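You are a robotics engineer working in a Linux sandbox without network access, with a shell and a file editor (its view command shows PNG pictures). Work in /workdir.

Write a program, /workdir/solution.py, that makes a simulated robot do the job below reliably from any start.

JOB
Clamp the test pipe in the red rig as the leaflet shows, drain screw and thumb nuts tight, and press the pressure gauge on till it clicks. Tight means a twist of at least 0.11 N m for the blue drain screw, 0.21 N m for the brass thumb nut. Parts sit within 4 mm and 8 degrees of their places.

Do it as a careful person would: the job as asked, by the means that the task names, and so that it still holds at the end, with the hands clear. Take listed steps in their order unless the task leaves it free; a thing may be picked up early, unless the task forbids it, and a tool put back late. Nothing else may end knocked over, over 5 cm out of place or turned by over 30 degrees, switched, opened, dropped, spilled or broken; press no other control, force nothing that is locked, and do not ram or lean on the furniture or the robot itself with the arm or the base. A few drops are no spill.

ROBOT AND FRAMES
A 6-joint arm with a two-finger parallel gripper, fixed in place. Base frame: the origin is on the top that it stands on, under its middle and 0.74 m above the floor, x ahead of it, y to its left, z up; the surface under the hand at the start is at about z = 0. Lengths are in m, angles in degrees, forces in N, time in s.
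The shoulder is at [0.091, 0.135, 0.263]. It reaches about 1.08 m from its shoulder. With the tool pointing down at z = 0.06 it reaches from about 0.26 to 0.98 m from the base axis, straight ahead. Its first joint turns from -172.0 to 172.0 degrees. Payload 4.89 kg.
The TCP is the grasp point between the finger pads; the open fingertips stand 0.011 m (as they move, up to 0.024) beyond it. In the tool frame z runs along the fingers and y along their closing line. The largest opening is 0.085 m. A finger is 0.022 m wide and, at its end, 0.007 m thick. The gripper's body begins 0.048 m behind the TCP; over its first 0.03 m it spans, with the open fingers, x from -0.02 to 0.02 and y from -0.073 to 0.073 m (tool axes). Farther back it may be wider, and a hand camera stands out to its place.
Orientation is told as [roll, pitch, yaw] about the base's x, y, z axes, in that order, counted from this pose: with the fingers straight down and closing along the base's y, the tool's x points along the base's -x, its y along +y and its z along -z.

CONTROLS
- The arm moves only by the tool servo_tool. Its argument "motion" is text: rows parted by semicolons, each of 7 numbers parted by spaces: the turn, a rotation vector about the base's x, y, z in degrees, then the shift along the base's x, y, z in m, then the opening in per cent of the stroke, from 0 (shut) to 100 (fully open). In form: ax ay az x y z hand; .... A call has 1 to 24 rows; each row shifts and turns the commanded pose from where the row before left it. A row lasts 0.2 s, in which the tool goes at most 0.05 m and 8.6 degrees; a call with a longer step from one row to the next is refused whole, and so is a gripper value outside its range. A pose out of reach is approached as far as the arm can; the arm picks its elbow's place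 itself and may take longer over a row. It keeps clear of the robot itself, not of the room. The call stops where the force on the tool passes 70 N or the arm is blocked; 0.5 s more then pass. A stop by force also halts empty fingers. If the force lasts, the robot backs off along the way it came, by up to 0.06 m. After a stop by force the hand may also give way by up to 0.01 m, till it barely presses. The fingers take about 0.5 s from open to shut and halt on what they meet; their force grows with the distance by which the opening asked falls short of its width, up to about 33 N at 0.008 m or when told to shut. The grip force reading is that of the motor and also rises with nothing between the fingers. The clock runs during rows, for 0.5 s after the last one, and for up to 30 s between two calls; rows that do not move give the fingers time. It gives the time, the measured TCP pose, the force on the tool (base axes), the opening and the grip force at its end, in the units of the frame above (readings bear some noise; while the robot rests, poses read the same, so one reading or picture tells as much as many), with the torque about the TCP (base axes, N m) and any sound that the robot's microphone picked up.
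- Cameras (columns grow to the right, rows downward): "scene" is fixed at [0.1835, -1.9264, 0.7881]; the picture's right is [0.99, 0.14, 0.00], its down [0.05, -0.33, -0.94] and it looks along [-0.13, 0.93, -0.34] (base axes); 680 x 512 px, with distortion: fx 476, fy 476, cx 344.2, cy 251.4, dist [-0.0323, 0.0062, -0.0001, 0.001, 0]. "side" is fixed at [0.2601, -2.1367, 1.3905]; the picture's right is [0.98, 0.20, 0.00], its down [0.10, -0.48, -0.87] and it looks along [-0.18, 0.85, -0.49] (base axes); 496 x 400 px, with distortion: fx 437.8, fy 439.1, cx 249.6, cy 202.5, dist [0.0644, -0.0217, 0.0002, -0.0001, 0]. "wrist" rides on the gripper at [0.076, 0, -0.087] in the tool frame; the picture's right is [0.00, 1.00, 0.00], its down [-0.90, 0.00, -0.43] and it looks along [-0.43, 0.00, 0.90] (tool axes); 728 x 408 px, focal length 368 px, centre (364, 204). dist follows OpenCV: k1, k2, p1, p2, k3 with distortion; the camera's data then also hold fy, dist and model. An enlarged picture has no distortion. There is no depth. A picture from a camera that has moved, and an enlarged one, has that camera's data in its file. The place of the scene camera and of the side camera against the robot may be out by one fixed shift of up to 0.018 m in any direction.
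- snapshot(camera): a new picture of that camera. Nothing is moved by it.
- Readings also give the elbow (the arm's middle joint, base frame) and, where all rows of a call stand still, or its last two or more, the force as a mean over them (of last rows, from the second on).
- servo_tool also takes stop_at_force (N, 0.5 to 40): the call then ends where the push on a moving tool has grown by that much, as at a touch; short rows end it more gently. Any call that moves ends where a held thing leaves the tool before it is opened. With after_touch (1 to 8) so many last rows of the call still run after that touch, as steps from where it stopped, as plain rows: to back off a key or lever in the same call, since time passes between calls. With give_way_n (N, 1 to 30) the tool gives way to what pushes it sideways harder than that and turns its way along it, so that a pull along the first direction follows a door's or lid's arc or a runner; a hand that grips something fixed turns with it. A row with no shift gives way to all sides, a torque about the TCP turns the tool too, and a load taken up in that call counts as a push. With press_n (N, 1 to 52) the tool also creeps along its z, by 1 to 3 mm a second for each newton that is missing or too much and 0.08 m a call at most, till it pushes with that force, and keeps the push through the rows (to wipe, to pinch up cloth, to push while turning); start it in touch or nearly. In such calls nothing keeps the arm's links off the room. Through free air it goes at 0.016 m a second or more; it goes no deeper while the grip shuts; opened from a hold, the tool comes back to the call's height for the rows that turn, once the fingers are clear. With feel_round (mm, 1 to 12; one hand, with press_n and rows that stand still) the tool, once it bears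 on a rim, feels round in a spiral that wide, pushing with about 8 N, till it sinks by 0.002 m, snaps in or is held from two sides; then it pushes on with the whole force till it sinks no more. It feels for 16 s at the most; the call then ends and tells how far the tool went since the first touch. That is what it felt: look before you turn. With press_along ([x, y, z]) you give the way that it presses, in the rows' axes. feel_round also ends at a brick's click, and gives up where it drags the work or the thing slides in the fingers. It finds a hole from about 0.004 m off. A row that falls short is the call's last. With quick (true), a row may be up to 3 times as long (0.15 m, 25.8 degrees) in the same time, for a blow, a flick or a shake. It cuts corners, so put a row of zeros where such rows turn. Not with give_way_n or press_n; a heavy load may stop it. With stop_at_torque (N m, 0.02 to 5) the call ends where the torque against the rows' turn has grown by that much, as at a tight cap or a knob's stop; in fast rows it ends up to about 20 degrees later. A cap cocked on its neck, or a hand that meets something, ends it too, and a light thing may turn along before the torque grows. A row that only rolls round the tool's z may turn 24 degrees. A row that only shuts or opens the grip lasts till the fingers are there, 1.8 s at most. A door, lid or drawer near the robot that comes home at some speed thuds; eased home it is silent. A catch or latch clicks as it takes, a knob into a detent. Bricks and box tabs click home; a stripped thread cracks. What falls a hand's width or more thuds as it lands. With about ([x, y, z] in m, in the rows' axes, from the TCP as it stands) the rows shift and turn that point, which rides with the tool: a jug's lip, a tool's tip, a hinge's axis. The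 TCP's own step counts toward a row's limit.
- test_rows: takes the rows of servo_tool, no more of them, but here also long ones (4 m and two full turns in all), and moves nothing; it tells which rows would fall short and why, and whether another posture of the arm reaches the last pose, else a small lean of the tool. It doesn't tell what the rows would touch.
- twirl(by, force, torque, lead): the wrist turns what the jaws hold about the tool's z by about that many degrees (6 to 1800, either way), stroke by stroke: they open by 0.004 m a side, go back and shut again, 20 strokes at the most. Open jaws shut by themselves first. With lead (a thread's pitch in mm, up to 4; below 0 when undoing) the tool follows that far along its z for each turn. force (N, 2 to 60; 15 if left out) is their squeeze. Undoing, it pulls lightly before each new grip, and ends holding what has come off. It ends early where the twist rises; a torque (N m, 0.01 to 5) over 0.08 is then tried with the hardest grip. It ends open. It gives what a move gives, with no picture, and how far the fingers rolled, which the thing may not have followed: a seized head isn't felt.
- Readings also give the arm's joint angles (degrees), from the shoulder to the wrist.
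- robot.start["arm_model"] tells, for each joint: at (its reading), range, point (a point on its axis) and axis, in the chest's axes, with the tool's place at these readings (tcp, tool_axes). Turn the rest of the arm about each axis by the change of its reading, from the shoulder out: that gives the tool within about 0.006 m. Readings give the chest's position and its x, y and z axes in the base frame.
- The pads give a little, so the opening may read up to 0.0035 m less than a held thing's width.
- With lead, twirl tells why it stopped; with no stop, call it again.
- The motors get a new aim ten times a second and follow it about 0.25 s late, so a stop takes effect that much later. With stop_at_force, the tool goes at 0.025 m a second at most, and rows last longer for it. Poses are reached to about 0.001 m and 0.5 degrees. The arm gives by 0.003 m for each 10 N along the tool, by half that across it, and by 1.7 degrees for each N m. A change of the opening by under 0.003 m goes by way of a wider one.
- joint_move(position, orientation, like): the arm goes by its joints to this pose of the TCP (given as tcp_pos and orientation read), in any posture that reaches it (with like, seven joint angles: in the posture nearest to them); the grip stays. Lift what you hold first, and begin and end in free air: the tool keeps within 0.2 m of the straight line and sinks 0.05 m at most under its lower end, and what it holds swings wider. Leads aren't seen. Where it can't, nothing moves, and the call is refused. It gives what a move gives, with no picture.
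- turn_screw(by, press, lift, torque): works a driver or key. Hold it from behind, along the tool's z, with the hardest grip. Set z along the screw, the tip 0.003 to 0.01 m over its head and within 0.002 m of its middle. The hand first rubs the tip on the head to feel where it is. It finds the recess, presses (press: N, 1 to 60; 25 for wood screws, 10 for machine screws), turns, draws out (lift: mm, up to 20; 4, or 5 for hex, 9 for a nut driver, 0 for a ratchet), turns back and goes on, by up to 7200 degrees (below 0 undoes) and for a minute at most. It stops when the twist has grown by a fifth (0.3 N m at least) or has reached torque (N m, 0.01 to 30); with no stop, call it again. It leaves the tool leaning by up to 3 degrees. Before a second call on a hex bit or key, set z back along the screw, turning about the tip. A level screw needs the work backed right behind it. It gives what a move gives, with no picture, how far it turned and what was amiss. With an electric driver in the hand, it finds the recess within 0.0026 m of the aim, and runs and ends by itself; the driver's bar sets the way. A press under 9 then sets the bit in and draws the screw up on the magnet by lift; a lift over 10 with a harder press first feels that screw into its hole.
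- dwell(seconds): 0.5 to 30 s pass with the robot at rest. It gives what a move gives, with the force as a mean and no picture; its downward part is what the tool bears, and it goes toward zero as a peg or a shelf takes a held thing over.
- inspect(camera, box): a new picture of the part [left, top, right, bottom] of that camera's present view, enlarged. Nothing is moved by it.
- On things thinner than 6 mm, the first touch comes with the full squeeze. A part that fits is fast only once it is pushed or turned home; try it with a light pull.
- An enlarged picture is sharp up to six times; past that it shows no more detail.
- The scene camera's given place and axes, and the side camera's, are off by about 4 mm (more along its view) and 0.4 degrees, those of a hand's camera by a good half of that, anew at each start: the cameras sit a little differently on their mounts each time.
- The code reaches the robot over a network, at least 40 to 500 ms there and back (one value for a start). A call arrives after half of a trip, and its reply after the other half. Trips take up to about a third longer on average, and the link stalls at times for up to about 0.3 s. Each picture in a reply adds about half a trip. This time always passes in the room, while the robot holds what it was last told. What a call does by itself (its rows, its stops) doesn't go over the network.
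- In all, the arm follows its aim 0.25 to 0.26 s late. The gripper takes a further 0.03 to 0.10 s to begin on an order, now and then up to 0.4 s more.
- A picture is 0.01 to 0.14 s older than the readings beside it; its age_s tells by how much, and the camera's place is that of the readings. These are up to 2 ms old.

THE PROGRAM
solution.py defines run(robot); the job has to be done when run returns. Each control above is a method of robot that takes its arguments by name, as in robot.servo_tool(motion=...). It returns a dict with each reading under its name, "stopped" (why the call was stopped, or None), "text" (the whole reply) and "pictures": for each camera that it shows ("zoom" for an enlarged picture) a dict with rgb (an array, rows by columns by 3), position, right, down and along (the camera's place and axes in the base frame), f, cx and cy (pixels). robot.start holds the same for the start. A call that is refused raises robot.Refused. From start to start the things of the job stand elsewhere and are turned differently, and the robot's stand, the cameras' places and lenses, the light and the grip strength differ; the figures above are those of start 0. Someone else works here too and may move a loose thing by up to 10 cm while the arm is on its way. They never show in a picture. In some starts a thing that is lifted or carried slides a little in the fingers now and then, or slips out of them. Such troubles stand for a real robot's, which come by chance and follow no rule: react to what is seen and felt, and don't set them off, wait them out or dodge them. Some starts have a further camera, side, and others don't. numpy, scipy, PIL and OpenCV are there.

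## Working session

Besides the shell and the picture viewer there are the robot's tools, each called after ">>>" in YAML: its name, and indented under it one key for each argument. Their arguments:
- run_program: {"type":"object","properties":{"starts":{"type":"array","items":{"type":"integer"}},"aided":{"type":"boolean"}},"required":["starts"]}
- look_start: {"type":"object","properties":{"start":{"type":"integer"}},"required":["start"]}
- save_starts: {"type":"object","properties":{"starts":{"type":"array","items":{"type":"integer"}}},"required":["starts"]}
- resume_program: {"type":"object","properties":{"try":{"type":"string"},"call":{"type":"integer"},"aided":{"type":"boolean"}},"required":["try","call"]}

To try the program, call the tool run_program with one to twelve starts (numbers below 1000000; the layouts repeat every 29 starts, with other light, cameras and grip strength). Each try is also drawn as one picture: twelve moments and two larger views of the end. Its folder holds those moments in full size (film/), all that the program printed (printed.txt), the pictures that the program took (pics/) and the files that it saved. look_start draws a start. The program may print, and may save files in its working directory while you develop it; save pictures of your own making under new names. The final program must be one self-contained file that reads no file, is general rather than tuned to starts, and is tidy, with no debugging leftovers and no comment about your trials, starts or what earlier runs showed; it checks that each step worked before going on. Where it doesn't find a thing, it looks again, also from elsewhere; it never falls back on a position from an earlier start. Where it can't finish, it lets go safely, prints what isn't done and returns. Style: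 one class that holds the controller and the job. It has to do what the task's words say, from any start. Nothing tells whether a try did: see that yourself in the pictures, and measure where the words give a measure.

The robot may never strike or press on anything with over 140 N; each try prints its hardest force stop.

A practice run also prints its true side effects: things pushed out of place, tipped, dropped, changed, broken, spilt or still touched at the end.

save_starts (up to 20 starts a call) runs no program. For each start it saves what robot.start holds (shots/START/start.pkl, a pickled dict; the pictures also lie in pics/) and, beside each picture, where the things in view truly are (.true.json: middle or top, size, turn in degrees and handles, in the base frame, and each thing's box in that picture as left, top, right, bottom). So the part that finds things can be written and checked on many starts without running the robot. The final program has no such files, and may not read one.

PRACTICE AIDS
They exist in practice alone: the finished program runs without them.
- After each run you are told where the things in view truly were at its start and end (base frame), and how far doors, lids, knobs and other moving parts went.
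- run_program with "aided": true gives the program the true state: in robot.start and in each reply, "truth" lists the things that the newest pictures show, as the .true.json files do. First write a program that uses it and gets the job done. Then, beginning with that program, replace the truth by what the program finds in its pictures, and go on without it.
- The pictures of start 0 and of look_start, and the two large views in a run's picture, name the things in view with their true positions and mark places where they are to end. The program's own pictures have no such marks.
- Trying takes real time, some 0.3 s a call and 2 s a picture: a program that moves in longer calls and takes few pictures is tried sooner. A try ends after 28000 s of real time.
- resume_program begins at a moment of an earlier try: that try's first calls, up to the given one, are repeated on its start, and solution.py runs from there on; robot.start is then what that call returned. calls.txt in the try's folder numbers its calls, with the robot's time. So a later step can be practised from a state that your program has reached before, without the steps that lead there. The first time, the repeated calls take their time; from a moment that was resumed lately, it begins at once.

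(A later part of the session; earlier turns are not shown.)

>>> run_program:
  starts: [0,3,1,2,4,5,6,8,12,16,17,21]
  aided: true

```text
start 0: the program ran to its end; ended at 352 s after 160 calls; force stops 0; side effects: leak washer is still touched; picture: runs/020_start0/film.png
truly, at the start (base frame, m): black seal middle [0.482, -0.085, 0.01], turned 178.0 degrees; test pipe middle [0.278, -0.362, 0.04], turned 131.0 degrees; orange plug middle [0.398, -0.292, 0.026], turned -21.0 degrees; clamp bar middle [0.635, -0.387, 0.013], turned 168.0 degrees; black washer middle [0.485, -0.25, 0.004], turned -61.0 degrees; black washer middle [0.502, -0.174, 0.004], turned -147.0 degrees; blue drain screw middle [0.229, -0.3, 0.017], turned -132.0 degrees; brass thumb nut middle [0.768, -0.567, 0.008], turned -175.0 degrees; brass thumb nut middle [0.529, -0.561, 0.008], turned -74.0 degrees; pressure gauge middle [0.679, -0.514, 0.039], turned 79.0 degrees
truly, at the end (base frame, m): black seal middle [0.467, -0.409, 0.026], turned 72.0 degrees; test pipe middle [0.467, -0.41, 0.064], turned 175.0 degrees; orange plug middle [0.467, -0.409, 0.118], turned -18.0 degrees; clamp bar middle [0.468, -0.41, 0.118], turned 135.0 degrees; black washer middle [0.485, -0.252, 0.016], turned -61.0 degrees; black washer middle [0.502, -0.174, 0.004], turned -147.0 degrees; blue drain screw middle [0.417, -0.46, 0.036], turned 172.0 degrees; brass thumb nut middle [0.768, -0.567, 0.008], turned -175.0 degrees; brass thumb nut middle [0.529, -0.561, 0.008], turned -74.0 degrees; pressure gauge middle [0.679, -0.514, 0.039], turned 79.0 degrees; leaflet middle [0.748, -0.231, 0.133], turned -45.0 degrees
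screw: tight at 0.20 N m
Traceback (most recent call last):
  File "solution.py", line 1356, in run
    try: job.run()
         ~~~~~~~^^
  File "solution.py", line 1281, in run
    self.insist(self.fit_part, step)
    ~~~~~~~~~~~^^^^^^^^^^^^^^^^^^^^^
  File "solution.py", line 1269, in insist
    return action(*arguments)
  File "solution.py", line 1330, in hooked
    try: out = plain(self, *a, **k)
               ~~~~~^^^^^^^^^^^^^^^
  File "solution.py", line 1150, in fit_part
    self.feed(step, seat)
    ~~~~~~~~~^^^^^^^^^^^^
  File "solution.py", line 1330, in hooked
    try: out = plain(self, *a, **k)
               ~~~~~^^^^^^^^^^^^^^^
  File "solution.py", line 1109, in feed
    self.travel(at(step.entry + 0.02))
                ~~^^^^^^^^^^^^^^^^^^^
  File "solution.py", line 1106, in at
    return shifted(seat @ self.held.hold.pose, Z * (height - seat[2, 3]))
                   ~~~~~^~~~~~~~~~~~~~~~~~~~~
ValueError: matmul: Input operand 0 does not have enough dimensions (has 0, gufunc core with signature (n?,k),(k,m?)->(n?,m?) requires 1)

calls 160 pictures 25 t 352.3 cpu 27

start 3: the program ran to its end; ended at 814 s after 342 calls; force stops 0; side effects: none; picture: runs/020_start3/film.png
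truly, at the start (base frame, m): black seal middle [0.432, -0.194, 0.01], turned -109.0 degrees; test pipe middle [0.337, -0.229, 0.04], turned -156.0 degrees; orange plug middle [0.297, -0.398, 0.026], turned -106.0 degrees; clamp bar middle [0.431, -0.451, 0.006], turned 174.0 degrees; black washer middle [0.741, -0.209, 0.004], turned -132.0 degrees; black washer middle [0.799, -0.33, 0.004], turned -102.0 degrees; blue drain screw middle [0.215, -0.269, 0.017], turned 125.0 degrees; brass thumb nut middle [0.629, -0.232, 0.008], turned -2.0 degrees; brass thumb nut middle [0.855, -0.214, 0.008], turned 29.0 degrees; pressure gauge middle [0.728, -0.367, 0.039], turned -171.0 degrees; leaflet middle [0.501, -0.014, 0.133], turned 3.0 degrees
truly, at the end (base frame, m): black seal middle [0.519, -0.31, 0.026], turned -158.0 degrees; test pipe middle [0.519, -0.309, 0.064], turned -131.0 degrees; orange plug middle [0.519, -0.31, 0.118], turned -99.0 degrees; clamp bar middle [0.52, -0.311, 0.118], turned -180.0 degrees; black washer middle [0.577, -0.31, 0.128], turned -150.0 degrees; black washer middle [0.462, -0.31, 0.128], turned 172.0 degrees; blue drain screw middle [0.52, -0.38, 0.036], turned 34.0 degrees; brass thumb nut middle [0.578, -0.31, 0.14], turned 99.0 degrees; brass thumb nut middle [0.462, -0.31, 0.14], turned 120.0 degrees; pressure gauge middle [0.519, -0.31, 0.169], turned 0.0 degrees; leaflet middle [0.501, -0.014, 0.133], turned 3.0 degrees
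screw: tight at 0.31 N m
nut: tight at 0.43 and 0.38 N m
The pipe is clamped and the gauge is on.
calls 342 pictures 41 t 813.8 cpu 39

start 1: the program ran to its end; ended at 1055 s after 572 calls; force stops 0; side effects: none; picture: runs/020_start1/film.png
truly, at the start (base frame, m): black seal middle [0.505, -0.531, 0.01], turned 86.0 degrees; test pipe middle [0.203, -0.365, 0.04], turned 78.0 degrees; orange plug middle [0.114, -0.306, 0.026], turned 93.0 degrees; clamp bar middle [0.551, -0.414, 0.012], turned 152.0 degrees; black washer middle [0.627, -0.576, 0.004], turned -73.0 degrees; black washer middle [0.443, -0.264, 0.004], turned -41.0 degrees; blue drain screw middle [0.296, -0.371, 0.017], turned 80.0 degrees; brass thumb nut middle [0.268, -0.575, 0.008], turned -20.0 degrees; brass thumb nut middle [0.286, -0.728, 0.008], turned -127.0 degrees; pressure gauge middle [0.411, -0.371, 0.043], turned -120.0 degrees; leaflet middle [0.595, -0.218, 0.133], turned -44.0 degrees
truly, at the end (base frame, m): black seal middle [0.36, -0.445, 0.026], turned -78.0 degrees; test pipe middle [0.36, -0.445, 0.064], turned 103.0 degrees; orange plug middle [0.36, -0.445, 0.118], turned 130.0 degrees; clamp bar middle [0.36, -0.445, 0.118], turned 135.0 degrees; black washer middle [0.32, -0.405, 0.128], turned -119.0 degrees; black washer middle [0.401, -0.487, 0.128], turned -140.0 degrees; blue drain screw middle [0.311, -0.495, 0.036], turned -14.0 degrees; brass thumb nut middle [0.402, -0.486, 0.14], turned -75.0 degrees; brass thumb nut middle [0.32, -0.404, 0.14], turned -84.0 degrees; pressure gauge middle [0.411, -0.371, 0.043], turned -120.0 degrees; leaflet middle [0.595, -0.218, 0.133], turned -44.0 degrees
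 line 1330, in hooked
    try: out = plain(self, *a, **k)
               ~~~~~^^^^^^^^^^^^^^^
  File "solution.py", line 1147, in fit_part
    self.fetch(step.kind, seats)
    ~~~~~~~~~~^^^^^^^^^^^^^^^^^^
  File "solution.py", line 1330, in hooked
    try: out = plain(self, *a, **k)
               ~~~~~^^^^^^^^^^^^^^^
  File "solution.py", line 1083, in fetch
    if not self.confirm(part):
           ~~~~~~~~~~~~^^^^^^
  File "solution.py", line 1330, in hooked
    try: out = plain(self, *a, **k)
               ~~~~~^^^^^^^^^^^^^^^
  File "solution.py", line 959, in confirm
    self.search(part.kind, part.pose[:3, 3])
    ~~~~~~~~~~~^^^^^^^^^^^^^^^^^^^^^^^^^^^^^
  File "solution.py", line 1330, in hooked
    try: out = plain(self, *a, **k)
               ~~~~~^^^^^^^^^^^^^^^
  File "solution.py", line 947, in search
    if self.remember(self.look_over([spot], 0.36, -12) + self.look_over([spot], 0.36, 20), [kind]):
                                                         ~~~~~~~~~~~~~~^^^^^^^^^^^^^^^^^^
  File "solution.py", line 889, in look_over
    views.append(self.look_at(spot, ways, distance))
                 ~~~~~~~~~~~~^^^^^^^^^^^^^^^^^^^^^^
  File "solution.py", line 877, in look_at
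    self.travel(min(poses, key=lambda pose: abs(roll_of(pose))))
    ~~~~~~~~~~~^^^^^^^^^^^^^^^^^^^^^^^^^^^^^^^^^^^^^^^^^^^^^^^^^
  File "solution.py", line 804, in travel
    if not self.move(*up, up[-1], down[0], *down):
           ~~~~~~~~~^^^^^^^^^^^^^^^^^^^^^^^^^^^^^
  File "solution.py", line 783, in move
    return self.follow([pose for a, b in legs for pose in between(a, b, stride)], **options)
           ~~~~~~~~~~~^^^^^^^^^^^^^^^^^^^^^^^^^^^^^^^^^^^^^^^^^^^^^^^^^^^^^^^^^^^^^^^^^^^^^^
  File "solution.py", line 777, in follow
    if not self.send([row(a, b) for a, b in zip(path, path[1:])], **options):
           ~~~~~~~~~^^^^^^^^^^^^^^^^^^^^^^^^^^^^^^^^^^^^^^^^^^^^^^^^^^^^^^^^
  File "solution.py", line 766, in send
    self.read(self.robot.servo_tool(motion=self.motion(rows), **options))
              ~~~~~~~~~~~~~~~~~~~~~^^^^^^^^^^^^^^^^^^^^^^^^^^^^^^^^^^^^^
  File "solution.py", line 1313, in call
    try: d = getattr(s.r, name)(**k)
             ~~~~~~~~~~~~~~~~~~^^^^^
           ~~~~~~~~~~~~^^
Refused: row 1 steps farther than a row can; nothing moved

calls 572 pictures 54 t 1055.1 cpu 52

start 2: the program ran to its end; ended at 284 s after 122 calls; force stops 0; side effects: none; picture: runs/020_start2/film.png
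truly, at the start (base frame, m): black seal middle [0.196, -0.476, 0.01], turned 8.0 degrees; test pipe middle [0.24, -0.285, 0.04], turned -25.0 degrees; orange plug middle [0.354, -0.19, 0.026], turned 101.0 degrees; clamp bar middle [0.482, -0.386, 0.015], turned -53.0 degrees; black washer middle [0.42, -0.584, 0.004], turned 112.0 degrees; black washer middle [0.257, -0.384, 0.004], turned -147.0 degrees; blue drain screw middle [0.311, -0.307, 0.017], turned 20.0 degrees; brass thumb nut middle [0.564, -0.428, 0.008], turned 117.0 degrees; brass thumb nut middle [0.383, -0.278, 0.008], turned -24.0 degrees; pressure gauge middle [0.294, -0.538, 0.039], turned -156.0 degrees; leaflet middle [0.602, -0.198, 0.133], turned -50.0 degrees
truly, at the end (base frame, m): black seal middle [0.396, -0.409, 0.026], turned -137.0 degrees; test pipe middle [0.396, -0.41, 0.064], turned 11.0 degrees; orange plug middle [0.396, -0.409, 0.118], turned 95.0 degrees; clamp bar middle [0.482, -0.386, 0.015], turned -53.0 degrees; black washer middle [0.42, -0.584, 0.004], turned 112.0 degrees; black washer middle [0.257, -0.384, 0.004], turned -147.0 degrees; blue drain screw middle [0.347, -0.46, 0.036], turned -92.0 degrees; brass thumb nut middle [0.564, -0.428, 0.008], turned 117.0 degrees; brass thumb nut middle [0.383, -0.278, 0.008], turned -24.0 degrees; pressure gauge middle [0.294, -0.538, 0.039], turned -156.0 degrees; leaflet middle [0.602, -0.198, 0.133], turned -50.0 degrees
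screw: tight at 0.22 N m
Trying again, as the hand has no room to grip the bar.
Trying again, as the hand has no room to grip the bar.
Stopped, as the hand has no room to grip the bar. Not done: bar, washer, nut, gauge.
calls 122 pictures 21 t 284.3 cpu 25

start 4: the program ran to its end; ended at 326 s after 149 calls; force stops 0; side effects: leak washer is still touched; picture: runs/020_start4/film.png
truly, at the start (base frame, m): black seal middle [0.36, -0.279, 0.01], turned 19.0 degrees; test pipe middle [0.57, -0.08, 0.04], turned 41.0 degrees; orange plug middle [0.436, -0.188, 0.026], turned 136.0 degrees; clamp bar middle [0.778, -0.361, 0.011], turned 44.0 degrees; black washer middle [0.698, -0.311, 0.004], turned 19.0 degrees; blue drain screw middle [0.411, -0.083, 0.023], turned 114.0 degrees; brass thumb nut middle [0.713, -0.475, 0.008], turned -176.0 degrees; brass thumb nut middle [0.806, -0.583, 0.008], turned 101.0 degrees; pressure gauge middle [0.444, -0.511, 0.039], turned 59.0 degrees
truly, at the end (base frame, m): black seal middle [0.572, -0.304, 0.026], turned -86.0 degrees; test pipe middle [0.572, -0.304, 0.064], turned -26.0 degrees; orange plug middle [0.572, -0.304, 0.118], turned 141.0 degrees; clamp bar middle [0.573, -0.305, 0.118], turned -45.0 degrees; black washer middle [0.696, -0.311, 0.016], turned 19.0 degrees; black washer middle [0.743, -0.396, 0.004], turned 180.0 degrees; blue drain screw middle [0.523, -0.354, 0.036], turned 0.0 degrees; brass thumb nut middle [0.713, -0.475, 0.008], turned -176.0 degrees; brass thumb nut middle [0.806, -0.583, 0.008], turned 101.0 degrees; pressure gauge middle [0.444, -0.511, 0.039], turned 59.0 degrees; leaflet middle [0.798, -0.079, 0.133], turned -45.0 degrees
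screw: tight at 0.20 N m
Trying again, as the bar doesn't slide in.
Traceback (most recent call last):
  File "solution.py", line 1356, in run
    try: job.run()
         ~~~~~~~^^
  File "solution.py", line 1281, in run
    self.insist(self.fit_part, step)
    ~~~~~~~~~~~^^^^^^^^^^^^^^^^^^^^^
  File "solution.py", line 1269, in insist
    return action(*arguments)
  File "solution.py", line 1330, in hooked
    try: out = plain(self, *a, **k)
               ~~~~~^^^^^^^^^^^^^^^
  File "solution.py", line 1150, in fit_part
    self.feed(step, seat)
    ~~~~~~~~~^^^^^^^^^^^^
  File "solution.py", line 1330, in hooked
    try: out = plain(self, *a, **k)
               ~~~~~^^^^^^^^^^^^^^^
  File "solution.py", line 1109, in feed
    self.travel(at(step.entry + 0.02))
                ~~^^^^^^^^^^^^^^^^^^^
  File "solution.py", line 1106, in at
    return shifted(seat @ self.held.hold.pose, Z * (height - seat[2, 3]))
                   ~~~~~^~~~~~~~~~~~~~~~~~~~~
ValueError: matmul: Input operand 0 does not have enough dimensions (has 0, gufunc core with signature (n?,k),(k,m?)->(n?,m?) requires 1)

calls 149 pictures 27 t 325.9 cpu 25

start 5: the program ran to its end; ended at 105 s after 37 calls; force stops 0; side effects: none; picture: runs/020_start5/film.png
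truly, at the start (base frame, m): black seal middle [0.392, -0.396, 0.01], turned 49.0 degrees; test pipe middle [0.291, -0.439, 0.04], turned 174.0 degrees; orange plug middle [0.185, -0.579, 0.026], turned -112.0 degrees; clamp bar middle [0.457, -0.712, 0.006], turned 27.0 degrees; black washer middle [0.516, -0.594, 0.004], turned -62.0 degrees; black washer middle [0.471, -0.385, 0.004], turned -89.0 degrees; blue drain screw middle [0.302, -0.352, 0.017], turned 93.0 degrees; brass thumb nut middle [0.567, -0.775, 0.008], turned 177.0 degrees; brass thumb nut middle [0.636, -0.554, 0.008], turned 54.0 degrees; pressure gauge middle [0.711, -0.8, 0.039], turned 27.0 degrees; leaflet middle [0.608, -0.332, 0.133], turned -44.0 degrees
truly, at the end (base frame, m): black seal middle [0.392, -0.396, 0.01], turned 49.0 degrees; test pipe middle [0.291, -0.439, 0.04], turned 174.0 degrees; orange plug middle [0.185, -0.579, 0.026], turned -112.0 degrees; clamp bar middle [0.457, -0.712, 0.006], turned 27.0 degrees; black washer middle [0.516, -0.594, 0.004], turned -62.0 degrees; black washer middle [0.471, -0.385, 0.004], turned -89.0 degrees; blue drain screw middle [0.341, -0.597, 0.047], turned 52.0 degrees; brass thumb nut middle [0.567, -0.775, 0.008], turned 177.0 degrees; brass thumb nut middle [0.636, -0.554, 0.008], turned 54.0 degrees; pressure gauge middle [0.711, -0.8, 0.039], turned 27.0 degrees; leaflet middle [0.608, -0.332, 0.133], turned -44.0 degrees
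Trying again, as the screw doesn't slide in.
Trying again, as the screw has left the fingers.
Stopped, as the hand has no room to grip the screw. Not done: screw, seal, pipe, plug, bar, washer, nut, gauge.
calls 37 pictures 11 t 104.7 cpu 14

start 6: the program ran to its end; ended at 1632 s after 938 calls; force stops 0; side effects: none; picture: runs/020_start6/film.png
truly, at the start (base frame, m): black seal middle [0.471, -0.647, 0.01], turned 4.0 degrees; test pipe middle [0.407, -0.282, 0.04], turned -106.0 degrees; orange plug middle [0.21, -0.4, 0.026], turned 125.0 degrees; clamp bar middle [0.526, -0.431, 0.014], turned 33.0 degrees; black washer middle [0.581, -0.497, 0.004], turned -92.0 degrees; black washer middle [0.286, -0.648, 0.004], turned 128.0 degrees; blue drain screw middle [0.315, -0.165, 0.017], turned 154.0 degrees; brass thumb nut middle [0.543, -0.553, 0.008], turned 109.0 degrees; brass thumb nut middle [0.623, -0.539, 0.008], turned 90.0 degrees; pressure gauge middle [0.596, -0.835, 0.039], turned -45.0 degrees; leaflet middle [0.633, -0.258, 0.133], turned -46.0 degrees
truly, at the end (base frame, m): black seal middle [0.397, -0.481, 0.026], turned -162.0 degrees; test pipe middle [0.396, -0.481, 0.064], turned -102.0 degrees; orange plug middle [0.396, -0.48, 0.118], turned 138.0 degrees; clamp bar middle [0.395, -0.481, 0.118], turned -46.0 degrees; black washer middle [0.354, -0.44, 0.127], turned -89.0 degrees; black washer middle [0.437, -0.522, 0.13], turned -126.0 degrees; blue drain screw middle [0.347, -0.53, 0.036], turned 26.0 degrees; brass thumb nut middle [0.437, -0.522, 0.142], turned -76.0 degrees; brass thumb nut middle [0.355, -0.44, 0.139], turned 155.0 degrees; pressure gauge middle [0.596, -0.835, 0.039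], turned -45.0 degrees; leaflet middle [0.633, -0.258, 0.133], turned -46.0 degrees
screw: tight at 0.31 N m
Trying again, as the seal has left the fingers.
Trying again, as the bar doesn't slide in.
Trying again, as the nut has left the fingers.
Trying again, as the nut doesn't get tight.
Trying again, as the nut doesn't get tight.
Stopped, as the nut doesn't get tight. Not done: nut, gauge.
calls 938 pictures 38 t 1631.8 cpu 53

start 8: the program ran to its end; ended at 260 s after 96 calls; force stops 0; side effects: leak seal is still touched; picture: runs/020_start8/film.png
truly, at the start (base frame, m): black seal middle [0.34, 0.011, 0.01], turned -50.0 degrees; test pipe middle [0.166, 0.283, 0.04], turned -110.0 degrees; orange plug middle [0.571, 0.317, 0.026], turned 65.0 degrees; clamp bar middle [0.5, 0.509, 0.006], turned -175.0 degrees; black washer middle [0.4, 0.58, 0.004], turned 106.0 degrees; black washer middle [0.255, 0.412, 0.004], turned -33.0 degrees; blue drain screw middle [0.225, 0.241, 0.017], turned 12.0 degrees; brass thumb nut middle [0.676, 0.409, 0.008], turned -55.0 degrees; brass thumb nut middle [0.356, 0.531, 0.008], turned 24.0 degrees; pressure gauge middle [0.739, 0.588, 0.039], turned -14.0 degrees; leaflet middle [0.185, 0.551, 0.133], turned 45.0 degrees
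truly, at the end (base frame, m): black seal middle [0.337, 0.01, 0.022], turned -50.0 degrees; test pipe middle [0.166, 0.283, 0.04], turned -110.0 degrees; orange plug middle [0.571, 0.317, 0.026], turned 65.0 degrees; clamp bar middle [0.5, 0.509, 0.006], turned -175.0 degrees; black washer middle [0.4, 0.58, 0.004], turned 106.0 degrees; black washer middle [0.255, 0.412, 0.004], turned -33.0 degrees; blue drain screw middle [0.46, 0.276, 0.036], turned -149.0 degrees; brass thumb nut middle [0.676, 0.409, 0.008], turned -55.0 degrees; brass thumb nut middle [0.356, 0.531, 0.008], turned 24.0 degrees; pressure gauge middle [0.739, 0.588, 0.039], turned -14.0 degrees
screw: tight at 0.21 N m
Traceback (most recent call last):
  File "solution.py", line 1356, in run
    try: job.run()
         ~~~~~~~^^
  File "solution.py", line 1281, in run
    self.insist(self.fit_part, step)
    ~~~~~~~~~~~^^^^^^^^^^^^^^^^^^^^^
  File "solution.py", line 1269, in insist
    return action(*arguments)
  File "solution.py", line 1330, in hooked
    try: out = plain(self, *a, **k)
               ~~~~~^^^^^^^^^^^^^^^
  File "solution.py", line 1150, in fit_part
    self.feed(step, seat)
    ~~~~~~~~~^^^^^^^^^^^^
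  File "solution.py", line 1330, in hooked
    try: out = plain(self, *a, **k)
               ~~~~~^^^^^^^^^^^^^^^
  File "solution.py", line 1109, in feed
    self.travel(at(step.entry + 0.02))
                ~~^^^^^^^^^^^^^^^^^^^
  File "solution.py", line 1106, in at
    return shifted(seat @ self.held.hold.pose, Z * (height - seat[2, 3]))
                   ~~~~~^~~~~~~~~~~~~~~~~~~~~
ValueError: matmul: Input operand 0 does not have enough dimensions (has 0, gufunc core with signature (n?,k),(k,m?)->(n?,m?) requires 1)

calls 96 pictures 16 t 259.5 cpu 20

start 12: the program ran to its end; ended at 876 s after 434 calls; force stops 0; side effects: none; picture: runs/020_start12/film.png
truly, at the start (base frame, m): black seal middle [0.125, -0.424, 0.01], turned -155.0 degrees; test pipe middle [0.091, -0.288, 0.04], turned 153.0 degrees; orange plug middle [0.241, -0.271, 0.026], turned -8.0 degrees; clamp bar middle [0.41, -0.361, 0.017], turned 173.0 degrees; black washer middle [0.364, -0.687, 0.004], turned 160.0 degrees; black washer middle [0.589, -0.497, 0.004], turned -27.0 degrees; blue drain screw middle [0.291, -0.214, 0.017], turned 158.0 degrees; brass thumb nut middle [0.244, -0.376, 0.008], turned 50.0 degrees; brass thumb nut middle [0.519, -0.527, 0.008], turned 105.0 degrees; pressure gauge middle [0.443, -0.612, 0.039], turned 120.0 degrees; leaflet middle [0.506, -0.208, 0.133], turned -46.0 degrees
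truly, at the end (base frame, m): black seal middle [0.325, -0.481, 0.026], turned 60.0 degrees; test pipe middle [0.325, -0.482, 0.064], turned -159.0 degrees; orange plug middle [0.325, -0.482, 0.118], turned -1.0 degrees; clamp bar middle [0.325, -0.481, 0.117], turned 134.0 degrees; black washer middle [0.366, -0.522, 0.127], turned 126.0 degrees; black washer middle [0.284, -0.44, 0.127], turned -95.0 degrees; blue drain screw middle [0.276, -0.53, 0.036], turned -14.0 degrees; brass thumb nut middle [0.366, -0.522, 0.139], turned -159.0 degrees; brass thumb nut middle [0.284, -0.44, 0.139], turned -81.0 degrees; pressure gauge middle [0.325, -0.481, 0.168], turned -44.0 degrees; leaflet middle [0.506, -0.208, 0.133], turned -46.0 degrees
screw: tight at 0.20 N m
nut: tight at 0.31 and 0.36 N m
The pipe is clamped and the gauge is on.
calls 434 pictures 41 t 876.4 cpu 43

start 16: the program ran to its end; ended at 722 s after 327 calls; force stops 0; side effects: none; picture: runs/020_start16/film.png
truly, at the start (base frame, m): black seal middle [0.477, 0.056, 0.01], turned 90.0 degrees; test pipe middle [0.531, -0.12, 0.04], turned -25.0 degrees; orange plug middle [0.528, -0.341, 0.026], turned 144.0 degrees; clamp bar middle [0.898, 0.005, 0.006], turned 165.0 degrees; black washer middle [0.919, -0.137, 0.004], turned 45.0 degrees; black washer middle [0.827, -0.09, 0.004], turned 123.0 degrees; blue drain screw middle [0.404, -0.193, 0.017], turned -69.0 degrees; brass thumb nut middle [1.028, -0.179, 0.008], turned -92.0 degrees; brass thumb nut middle [1.072, -0.081, 0.008], turned -16.0 degrees; pressure gauge middle [0.858, -0.193, 0.039], turned 143.0 degrees
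truly, at the end (base frame, m): black seal middle [0.67, -0.11, 0.026], turned -52.0 degrees; test pipe middle [0.67, -0.11, 0.064], turned -2.0 degrees; orange plug middle [0.67, -0.11, 0.118], turned 176.0 degrees; clamp bar middle [0.671, -0.109, 0.118], turned -180.0 degrees; black washer middle [0.612, -0.11, 0.128], turned 22.0 degrees; black washer middle [0.727, -0.11, 0.128], turned 132.0 degrees; blue drain screw middle [0.67, -0.18, 0.036], turned -167.0 degrees; brass thumb nut middle [0.612, -0.11, 0.14], turned 5.0 degrees; brass thumb nut middle [0.728, -0.11, 0.14], turned 95.0 degrees; pressure gauge middle [0.67, -0.11, 0.169], turned 0.0 degrees; leaflet middle [0.748, 0.188, 0.133], turned 4.0 degrees
screw: tight at 0.19 N m
nut: tight at 0.41 and 0.36 N m
The pipe is clamped and the gauge is on.
calls 327 pictures 43 t 721.6 cpu 36

start 17: the program ran to its end; ended at 460 s after 206 calls; force stops 1, the hardest at 70 N; side effects: none; picture: runs/020_start17/film.png
truly, at the start (base frame, m): black seal middle [0.497, -0.565, 0.01], turned -17.0 degrees; test pipe middle [0.342, -0.706, 0.04], turned -157.0 degrees; orange plug middle [0.222, -0.645, 0.026], turned -157.0 degrees; clamp bar middle [0.155, -0.375, 0.012], turned 106.0 degrees; black washer middle [0.435, -0.205, 0.004], turned -159.0 degrees; black washer middle [0.302, -0.617, 0.004], turned -63.0 degrees; blue drain screw middle [0.259, -0.822, 0.017], turned -155.0 degrees; brass thumb nut middle [0.185, -0.12, 0.008], turned 31.0 degrees; brass thumb nut middle [0.459, -0.39, 0.008], turned 133.0 degrees; pressure gauge middle [0.275, -0.278, 0.039], turned -85.0 degrees; leaflet middle [-0.002, -0.505, 0.133], turned 92.0 degrees
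truly, at the end (base frame, m): black seal middle [0.31, -0.479, 0.026], turned 3.0 degrees; test pipe middle [0.309, -0.479, 0.064], turned 171.0 degrees; orange plug middle [0.31, -0.48, 0.118], turned -143.0 degrees; clamp bar middle [0.311, -0.481, 0.118], turned 90.0 degrees; black washer middle [0.309, -0.423, 0.128], turned 174.0 degrees; black washer middle [0.31, -0.538, 0.128], turned -82.0 degrees; blue drain screw middle [0.38, -0.48, 0.036], turned -156.0 degrees; brass thumb nut middle [0.31, -0.538, 0.142], turned 63.0 degrees; brass thumb nut middle [0.504, -0.455, 0.008], turned -67.0 degrees; pressure gauge middle [0.275, -0.278, 0.039], turned -85.0 degrees
screw: tight at 0.35 N m
Trying again, as the nut has left the fingers.
Trying again, as the hand has no room to grip the nut.
Trying again, as the hand has no room to grip the nut.
Stopped, as the hand has no room to grip the nut. Not done: nut, gauge.
calls 206 pictures 37 t 459.9 cpu 37

start 21: the program ran to its end; ended at 929 s after 423 calls; force stops 0; side effects: none; picture: runs/020_start21/film.png
truly, at the start (base frame, m): black seal middle [0.223, -0.544, 0.01], turned -65.0 degrees; test pipe middle [0.144, -0.248, 0.04], turned -53.0 degrees; orange plug middle [0.325, -0.296, 0.026], turned -144.0 degrees; clamp bar middle [0.652, -0.614, 0.013], turned -51.0 degrees; blue drain screw middle [0.28, -0.381, 0.017], turned -145.0 degrees; brass thumb nut middle [0.47, -0.629, 0.008], turned 99.0 degrees; brass thumb nut middle [0.552, -0.541, 0.008], turned 106.0 degrees; pressure gauge middle [0.649, -0.503, 0.039], turned 150.0 degrees
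truly, at the end (base frame, m): black seal middle [0.397, -0.481, 0.026], turned 140.0 degrees; test pipe middle [0.396, -0.481, 0.064], turned -28.0 degrees; orange plug middle [0.397, -0.481, 0.118], turned -139.0 degrees; clamp bar middle [0.396, -0.48, 0.118], turned -44.0 degrees; blue drain screw middle [0.347, -0.53, 0.036], turned 100.0 degrees; brass thumb nut middle [0.437, -0.522, 0.141], turned -109.0 degrees; brass thumb nut middle [0.355, -0.44, 0.139], turned 105.0 degrees; pressure gauge middle [0.396, -0.481, 0.169], turned -45.0 degrees; leaflet middle [0.61, -0.233, 0.133], turned -45.0 degrees
Trying again, as the screw doesn't get tight.
screw: tight at 0.21 N m
nut: tight at 0.35 and 0.31 N m
The pipe is clamped and the gauge is on.
calls 423 pictures 53 t 929.1 cpu 45
```

```bash
cd /workdir; ls; ls runs | tail -15; wc -l src/*.py; cat dev/build.sh; cat dev/show.sh
```

```text
__pycache__
data
dev
pics
runs
shots
solution.py
src
start0
view
018_start0
019_start0
019_start3
020_start0
020_start1
020_start12
020_start16
020_start17
020_start2
020_start21
020_start3
020_start4
020_start5
020_start6
020_start8
  130 src/a_geometry.py
   64 src/b_models.py
  169 src/c_robot.py
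  203 src/d_vision.py
  165 src/e_search.py
  561 src/f_job.py
   79 src/z_dev.py
 1371 total
#!/bin/sh
cd /workdir
if [ "$1" = final ]; then cat src/[a-f]_*.py > solution.py; else cat src/[a-z]_*.py > solution.py; fi
python3 -m py_compile solution.py && wc -l solution.py
#!/bin/sh
sed -e "s/joints allow a turn about the tool's z of: \[[^]]*\]//" -e "s/: the force on the tool changed.*/ FORCE/" -e "s/: the torque grew.*/ TORQUE/" -e "s/'press_along': \[0, 0, -1\]//" -e "s/ score=[0-9.]* faced=[A-Za-z]*//" -e "s/[',]//g" -e "s/  */ /g" -e "s/kind=//" -e "s/pose=//g" "$1"
```

```bash
cd /workdir; cat src/a_geometry.py src/b_models.py src/c_robot.py
```

```text
"""Build the leak-test set-up of the leaflet on the red rig.

The hand camera finds the rig and the parts by fitting models of them to the edges in its
pictures. Each part is gripped where the hand has room, measured again between the fingers,
fed in by feel and checked in a last picture. Lengths are in m, angles in degrees.
"""
from functools import lru_cache
from itertools import groupby, product, takewhile
from types import SimpleNamespace

import cv2
import numpy as np
from scipy.spatial.transform import Rotation

X, Y, Z = np.eye(3)


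# ---------------------------------------------------------------- poses and solids

def unit(v):
    return v / np.maximum(np.linalg.norm(v, axis=-1, keepdims=True), 1e-12)


def turn(axis, degrees):
    return Rotation.from_rotvec(np.multiply(axis, degrees), degrees=True).as_matrix()


def frame(place=(0, 0, 0), axes=np.eye(3)):
    pose = np.eye(4)
    pose[:3, :3], pose[:3, 3] = axes, place
    return pose


def carry(pose, points):
    return np.asarray(points) @ pose[:3, :3].T + pose[:3, 3]


def shifted(pose, by):
    return frame(pose[:3, 3] + by, pose[:3, :3])


def angle(a, b):
    return np.degrees(np.arccos(np.clip(unit(a) @ unit(b), -1, 1)))


def heading(pose):
    return np.degrees(np.arctan2(pose[1, 0], pose[0, 0]))


def gap(a, b):
    """Level distance between two poses."""
    return np.linalg.norm(a[:2, 3] - b[:2, 3])


def circle(radius, z=0.0, x=0.0, y=0.0, count=12):
    a = np.arange(count) * 2 * np.pi / count
    return np.column_stack([x + radius * np.cos(a), y + radius * np.sin(a), np.full(count, z)])


def prism(outline, low, high, rounded=False, pose=np.eye(4), step=0.004):
    """A convex block: a counter-clockwise outline drawn out along z.

    Each row of its edges holds a point, the edge's direction, the normals of the two faces that
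    meet there, and 1 where the edge shows only as an outline (the side of a cylinder).
    """
    def along(a, b):
        count = max(1, round(np.linalg.norm(b - a) / step))
        return a + (b - a) * ((np.arange(count) + 0.5) / count)[:, None]

    foot = np.column_stack([np.asarray(outline)[:, :2], np.full(len(outline), low)])
    rise = Z * (high - low)
    ways = unit(np.roll(foot, -1, axis=0) - foot)
    sides = np.cross(ways, Z)
    edges = []
    for i, (a, b) in enumerate(zip(foot, np.roll(foot, -1, axis=0))):
        edges += [[*p, *ways[i], *sides[i], *-Z, 0] for p in along(a, b)]
        edges += [[*p, *ways[i], *sides[i], *Z, 0] for p in along(a + rise, b + rise)]
        edges += [[*p, *Z, *sides[i], *sides[i - 1], rounded] for p in along(a, a + rise)]
    edges = np.array(edges, float)
    edges[:, :12] = (edges[:, :12].reshape(-1, 3) @ pose[:3, :3].T).reshape(-1, 12)
    edges[:, :3] += pose[:3, 3]
    normals = np.vstack([sides, -Z, Z]) @ pose[:3, :3].T
    corners = carry(pose, np.vstack([foot, foot + rise]))
    return SimpleNamespace(corners=corners, normals=normals, edges=edges,
                           limits=(corners @ normals.T).max(axis=0))


def box(xs, ys, zs, **more):
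    return prism([(xs[0], ys[0]), (xs[1], ys[0]), (xs[1], ys[1]), (xs[0], ys[1])], *zs, **more)


def cylinder(radius, low, high, x=0.0, y=0.0, **more):
    count = int(np.clip(4 * round(radius / 0.002), 16, 48))
    return prism(circle(radius / np.cos(np.pi / count), 0, x, y, count), low, high, True, **more)


def bore(radius, z, x=0.0, y=0.0, facing=Z):
    """The edges of a hole's mouth."""
    points = circle(radius, z, x, y, int(np.clip(radius / 0.0005, 12, 48)))
    ways = unit(np.cross(Z, points - [x, y, z]))
    return np.array([[*p, *w, *facing, *facing, 0] for p, w in zip(points, ways)])


def through(radius, height, x=0.0):
    return np.vstack([bore(radius, height, x), bore(radius, 0.0, x, facing=-Z)])


def top_edges_only(block):
    """For a block whose sides mirror the table: only the edges of its top show."""
    block.edges = block.edges[(block.edges[:, 11] > 0.5)]
    block.edges[:, 6:9] = Z
    return block


def solid(blocks, bores=(), **facts):
    return SimpleNamespace(blocks=blocks, corners=np.vstack([b.corners for b in blocks]),
                           edges=np.vstack([b.edges for b in blocks] + list(bores)), **facts)


def pierced(model, eye, points, reach=1.0, inset=0.0003):
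    """Which lines from the eye to the points (model's axes) run into the model."""
    hit = np.zeros(len(points), bool)
    for block in model.blocks:
        rate = (points - eye) @ block.normals.T
        at = (block.limits - inset - block.normals @ eye) / np.where(rate == 0, 1e-12, rate)
        enter = np.where(rate < 0, at, 0).max(axis=1)
        hit |= enter < np.minimum(np.where(rate >= 0, at, np.inf).min(axis=1), reach)
    return hit


# ---------------------------------------------------------------- the things of the job
# The rig's origin is on the table under its ring; x runs through the studs, -y is its front.

PLATE, STUD, STUD_TOP, BOSS, BOSS_TOP, DIAL = 0.0157, 0.058, 0.1491, -0.070, 0.030, 0.050
RIG = solid([box((-0.0895, 0.0895), (-0.0873, 0.0475), (0, PLATE)),
             cylinder(0.0337, PLATE, 0.021), cylinder(0.0096, PLATE, BOSS_TOP, y=BOSS),
             cylinder(0.004, PLATE, STUD_TOP, x=-STUD), cylinder(0.004, PLATE, STUD_TOP, x=STUD)],
            [bore(0.0297, 0.021), bore(0.0055, BOSS_TOP, y=BOSS)])
LEAFLET = solid([prism([(-0.0965, 0), (0.0965, 0), (0.06, 0.265)], -0.21, 0.21, step=0.015,
                       pose=frame(axes=np.column_stack([Y, Z, X])))])

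# A part's origin is the middle of its underside. skin: points that show its colour.
PARTS = {
    "screw": solid([cylinder(0.0035, 0, 0.019), cylinder(0.012, 0.019, 0.0315)],
                   colour="blue", skin=circle(0.007, 0.03)),
    "seal": solid([cylinder(0.028, 0, 0.008), cylinder(0.0203, 0.008, 0.0192)],
                  colour="dark", skin=circle(0.012, 0.019)),
    "pipe": solid([cylinder(0.0239, 0, 0.08)], [through(0.021, 0.08)],
                  colour="black", skin=circle(0.015, 0.078)),
    "plug": solid([cylinder(0.0205, 0, 0.012), cylinder(0.028, 0.012, 0.02),
                   cylinder(0.009, 0.02, 0.0365), cylinder(0.005, 0.0365, 0.051)],
                  colour="orange", skin=circle(0.021, 0.018)),
    "bar": solid([top_edges_only(box((-0.075, 0.075), (-0.02, 0.02), (0, 0.012)))],
                 [bore(0.01, 0.012), bore(0.005, 0.012, -STUD), bore(0.005, 0.012, STUD)],
                 colour="metal", skin=np.array([(x, y, 0.012) for y in (-0.013, 0.013)
                                                for x in np.linspace(-0.065, 0.065, 8)])),
    "washer": solid([cylinder(0.011, 0, 0.008)], [through(0.0054, 0.008)],
                    colour="grey", skin=circle(0.008, 0.007)),
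    "nut": solid([cylinder(0.009, 0, 0.005), cylinder(0.0146, 0.005, 0.0158)],
                 [through(0.0045, 0.0158)], colour="brass", skin=circle(0.01, 0.0158)),
    "gauge": solid([cylinder(0.01, 0, 0.026),
                    cylinder(0.025, -0.0105, 0.0105, pose=frame((0, 0, DIAL), turn(X, 90)))],
                   colour="metal", skin=np.array([(x, y, 0.073) for y in (-0.006, 0.006)
                                                  for x in (-0.01, -0.003, 0.003, 0.01)])),
}

# The pads' gap, the height of the grip's middle, how deep that lies in the pads, the height
# that the pads stay above, and the directions from which the part can be gripped so.
ALL_ROUND = range(0, 360, 10)
GRIPS = {"screw": [(0.0246, 0.0255, 0.007, 0.002, ALL_ROUND)],
         "seal": [(0.041, 0.015, 0.0055, 0.0095, ALL_ROUND)],
         "pipe": [(0.0486, 0.060, 0.012, 0.002, ALL_ROUND)],
         "plug": [(0.0178, 0.030, 0.008, 0.022, ALL_ROUND)],
         "bar": [(0.040, 0.007, 0.005, 0.002, (0, 180))],
         "washer": [(0.021, 0.0055, 0.004, 0.0015, ALL_ROUND)],
         "nut": [(0.030, 0.011, 0.007, 0.002, ALL_ROUND)],
         "gauge": [(0.024, DIAL, 0.012, 0.002, (0, 180)), (0.050, DIAL, 0.010, 0.002, (90, 270))]}

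# The leaflet's steps: the part, its place on the rig, the heights of its underside where it
# begins to enter and where it slides no farther, and the headings that it may have.
STEPS = [SimpleNamespace(kind=kind, place=np.array(place), entry=entry, stop=stop, yaws=yaws)
         for kind, place, entry, stop, yaws in [
             ("screw", (0, BOSS, 0.019), BOSS_TOP, 0.0265, ALL_ROUND),
             ("seal", (0, 0, 0.016), 0.021, 0.016, ALL_ROUND),
             ("pipe", (0, 0, 0.024), 0.036, 0.024, ALL_ROUND),
             ("plug", (0, 0, 0.092), 0.104, 0.092, ALL_ROUND),
             ("bar", (0, 0, 0.112), 0.150, 0.112, (0, 180)),
             ("washer", (-STUD, 0, 0.124), 0.150, 0.124, ALL_ROUND),
             ("washer", (STUD, 0, 0.124), 0.150, 0.124, ALL_ROUND),
             ("nut", (-STUD, 0, 0.132), 0.150, 0.139, ALL_ROUND),
             ("nut", (STUD, 0, 0.132), 0.150, 0.139, ALL_ROUND),
             ("gauge", (0, 0, 0.129), 0.144, 0.129, (0,))]]
RESTS_ON = {"pipe": "seal", "plug": "pipe", "gauge": "plug"}
TWISTS, PITCH, FREE_TURNS = {"screw": 0.18, "nut": 0.3}, 0.00125, 3.6


# ---------------------------------------------------------------- the robot's shape

STROKE, PAD = 0.085, 0.011
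CAMERA, CAMERA_LEAN = np.array([0.076, 0.0, -0.087]), 25.6
DOWN = np.diag([-1.0, 1.0, -1.0])
HUB = np.array([0.06, 0.0, 0.263])
UPPER_ARM, FOREARM, SIDESTEP, WRIST, HAND = 0.425, 0.392, 0.134, 0.1, 0.242
REACH, ROLL_RANGE = (0.162, 0.811), 168
ROBOT_FOOT = solid([box((-0.3, 0.15), (-0.22, 0.12), (0, 0.095), step=1)])
BALL = unit(np.array([p for p in product((-1, 0, 1), repeat=3) if any(p)], float))


def fingertip(width):
    """How far the fingertips stand beyond the TCP."""
    return np.sqrt(0.05715 ** 2 - (width / 2 - 0.0052) ** 2) - 0.0326


def finger_boxes(width):
    """The x, y and z ranges that the fingers take up."""
    half, tip = width / 2, fingertip(width)
    boxes = [((-PAD, PAD), (half, half + 0.007), (tip - 0.04, tip)),
             ((-PAD, PAD), (half, half + 0.0135), (tip - 0.045, tip - 0.007)),
             ((-0.02, 0.02), (half, half + 0.024), (tip - 0.07, tip - 0.036)),
             ((-0.02, 0.02), (half, 0.073), (-0.09, tip - 0.056))]
    return boxes + [(xs, (-ys[1], -ys[0]), zs) for xs, ys, zs in boxes]


def fingers(width):
    return solid([box(*ranges, step=1) for ranges in finger_boxes(width)])


def lattice(*ranges):
    """Points on the faces of a box."""
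    ticks = [np.linspace(low, high, 2 + int((high - low) / 0.007)) for low, high in ranges]
    points = np.stack(np.meshgrid(*ticks), axis=-1).reshape(-1, 3)
    return points[((points == points.min(axis=0)) | (points == points.max(axis=0))).any(axis=1)]


@lru_cache
def hand_points(width):
    """Points on the fingers, the gripper's body, its plug and its camera."""
    boxes = finger_boxes(width) + [((-0.02, 0.02), (-0.04, 0.04), (-0.08, -0.048)),
                                   ((-0.054, -0.031), (-0.016, 0.016), (-0.12, -0.08)),
                                   ((0.038, 0.102), (-0.016, 0.016), (-0.12, -0.08))]
    rings = [circle(0.038, z, count=32) for z in np.arange(-0.078, -0.17, -0.008)]
    return np.vstack([lattice(*ranges) for ranges in boxes] + rings)


def wrist_axes(place, way):
    """The axis of the arm's hinges and that of its last joint but one."""
    x, y, _ = place - HAND * way - HUB
    swing = np.arctan2(y, x) - np.arcsin(min(1.0, SIDESTEP / np.hypot(x, y)))
    hinge = np.array([-np.sin(swing), np.cos(swing), 0])
    return hinge, unit(np.cross(way, hinge))


def roll_of(tool):
    """The angle of the last joint."""
    link = wrist_axes(tool[:3, 3], tool[:3, 2])[1]
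    return np.degrees(np.arctan2(-tool[:3, 0] @ np.cross(tool[:3, 2], link), -tool[:3, 0] @ link))


def tool_at(place, way, roll):
    ahead = turn(way, roll) @ -wrist_axes(place, way)[1]
    return frame(place, np.column_stack([ahead, np.cross(way, ahead), way]))


def camera_at(eye, way, yaw):
    """The tool's pose in which its camera looks that way from there."""
    up = turn(Z, yaw) @ X
    up = unit(up - way * (up @ way))
    axes = np.column_stack([up, np.cross(way, up), way]) @ turn(Y, CAMERA_LEAN)
    return frame(eye - axes @ CAMERA, axes)


def arm_points(tool):
    """Points on the arm's links with the tool in that pose; None where it is out of reach."""
    place, way = tool[:3, 3], tool[:3, 2]
    hinge, link = wrist_axes(place, way)
    shoulder, wrist = HUB + SIDESTEP * hinge, place - HAND * way
    bend = wrist - WRIST * link
    span = np.linalg.norm(bend - shoulder)
    if not REACH[0] < span < REACH[1] or abs(roll_of(tool)) > ROLL_RANGE:
        return None
    out, part = (bend - shoulder) / span, (UPPER_ARM ** 2 - FOREARM ** 2 + span ** 2) / (2 * span)
    elbow = shoulder + part * out + np.sqrt(UPPER_ARM ** 2 - part ** 2) * np.cross(out, hinge)
    links = [(shoulder, elbow, 12, 0.06), (elbow - 0.127 * hinge, bend - 0.127 * hinge, 14, 0.045),
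             (bend - 0.14 * hinge, bend, 6, 0.045), (bend - 0.02 * link, wrist + 0.02 * link, 6, 0.045),
             (wrist - 0.02 * way, wrist + 0.08 * way, 5, 0.045)]
    return np.vstack([(np.linspace(a, b, count)[:, None] + radius * BALL).reshape(-1, 3)
                      for a, b, count, radius in links])


def lifted(tool, height):
    """The pose raised to that height, and drawn in where the arm doesn't reach it up there."""
    tool = shifted(tool, Z * (height - tool[2, 3]))
    inward = unit((HUB - tool[:3, 3]) * (1, 1, 0))
    poses = (shifted(tool, inward * way) for by in np.arange(0, 0.15, 0.01) for way in (by, -by))
    return next((pose for pose in poses if arm_points(pose) is not None), tool)


def row(start, goal):
    """The turn and the shift that lead from one pose to the next."""
    spin = Rotation.from_matrix(goal[:3, :3] @ start[:3, :3].T).as_rotvec(degrees=True)
    return np.concatenate([spin, goal[:3, 3] - start[:3, 3]])


def between(start, goal, stride=0.04):
    """Poses a row apart that lead round the base, with the last joint inside its range."""
    def terms(tool):
        x, y, z = tool[:3, 3] - HUB
        return np.array([np.hypot(x, y), np.arctan2(y, x), z, roll_of(tool), *tool[:3, 2]])

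    count = 1
    while True:
        poses = [tool_at(HUB + [far * np.cos(swing), far * np.sin(swing), z], unit(np.array(way)), roll)
                 for far, swing, z, roll, *way in np.linspace(terms(start), terms(goal), count + 1)]
        steps = np.array([row(a, b) for a, b in zip(poses, poses[1:])])
        excess = max(np.linalg.norm(steps[:, :3], axis=1).max() / 7,
                     np.linalg.norm(steps[:, 3:], axis=1).max() / stride)
        if excess <= 1:
            return poses[1:]
        count = int(np.ceil(count * excess))


def holds(kind):
    """The ways to grip a part: the tool's pose in the part's axes, the pads' gap and the lean."""
    offsets = (0, -0.013, 0.013, -0.026, 0.026) if kind == "bar" else (0,)
    leans = (0, -10, 10, -20, 20, -30, 30, -38, 38, -45, 45, -52, 52)
    for (width, middle, depth, floor, yaws), lean, offset in product(GRIPS[kind], leans, offsets):
        sine, cosine = abs(np.sin(np.radians(lean))), np.cos(np.radians(lean))
        from_side = min(PAD, (middle - floor) / (2 * sine + 1e-6))
        from_end = min(depth, (middle - floor - from_side * sine) / cosine)
        pinch = np.array([np.sign(-lean) * (PAD - from_side), 0, fingertip(width) - from_end])
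        for yaw in yaws:
            axes = turn(Z, yaw) @ turn(Y, lean) @ DOWN
            yield SimpleNamespace(pose=frame((offset, 0, middle) - axes @ pinch, axes),
                                  width=width, lean=abs(lean), offset=abs(offset))


# ---------------------------------------------------------------- the map of heights

CELL, MAP_CORNER, CLUTTER, TALLEST_LOOSE = 0.002, np.array([-0.3, -1.15]), 0.024, 0.085
MAP = np.dstack([*np.meshgrid(MAP_CORNER[0] + CELL * np.arange(780), MAP_CORNER[1] + CELL * np.arange(1150)),
                 np.zeros((1150, 780))]).astype(np.float32)


def cells(points):
    return (points[..., :2] - MAP_CORNER) / CELL


def disc(radius):
    return cv2.getStructuringElement(cv2.MORPH_ELLIPSE, (2 * round(radius / CELL) + 1,) * 2)


def heights_of(things):
    """The top of these things over each cell of the map."""
    heights = np.zeros(MAP.shape[:2], np.float32)
    for model, pose in things:
        for block in model.blocks:
            corners, normals = carry(pose, block.corners), block.normals @ pose[:3, :3].T
            hull = cv2.convexHull(np.rint(cells(corners)).astype(np.int32))
            under = cv2.fillConvexPoly(np.zeros(heights.shape, np.uint8), hull, 1).nonzero()
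            normals = normals[normals[:, 2] > 0.1]
            tops = ((corners @ normals.T).max(axis=0) - MAP[under] @ normals.T) / normals[:, 2]
            heights[under] = np.maximum(heights[under], tops.min(axis=1))
    return heights
```

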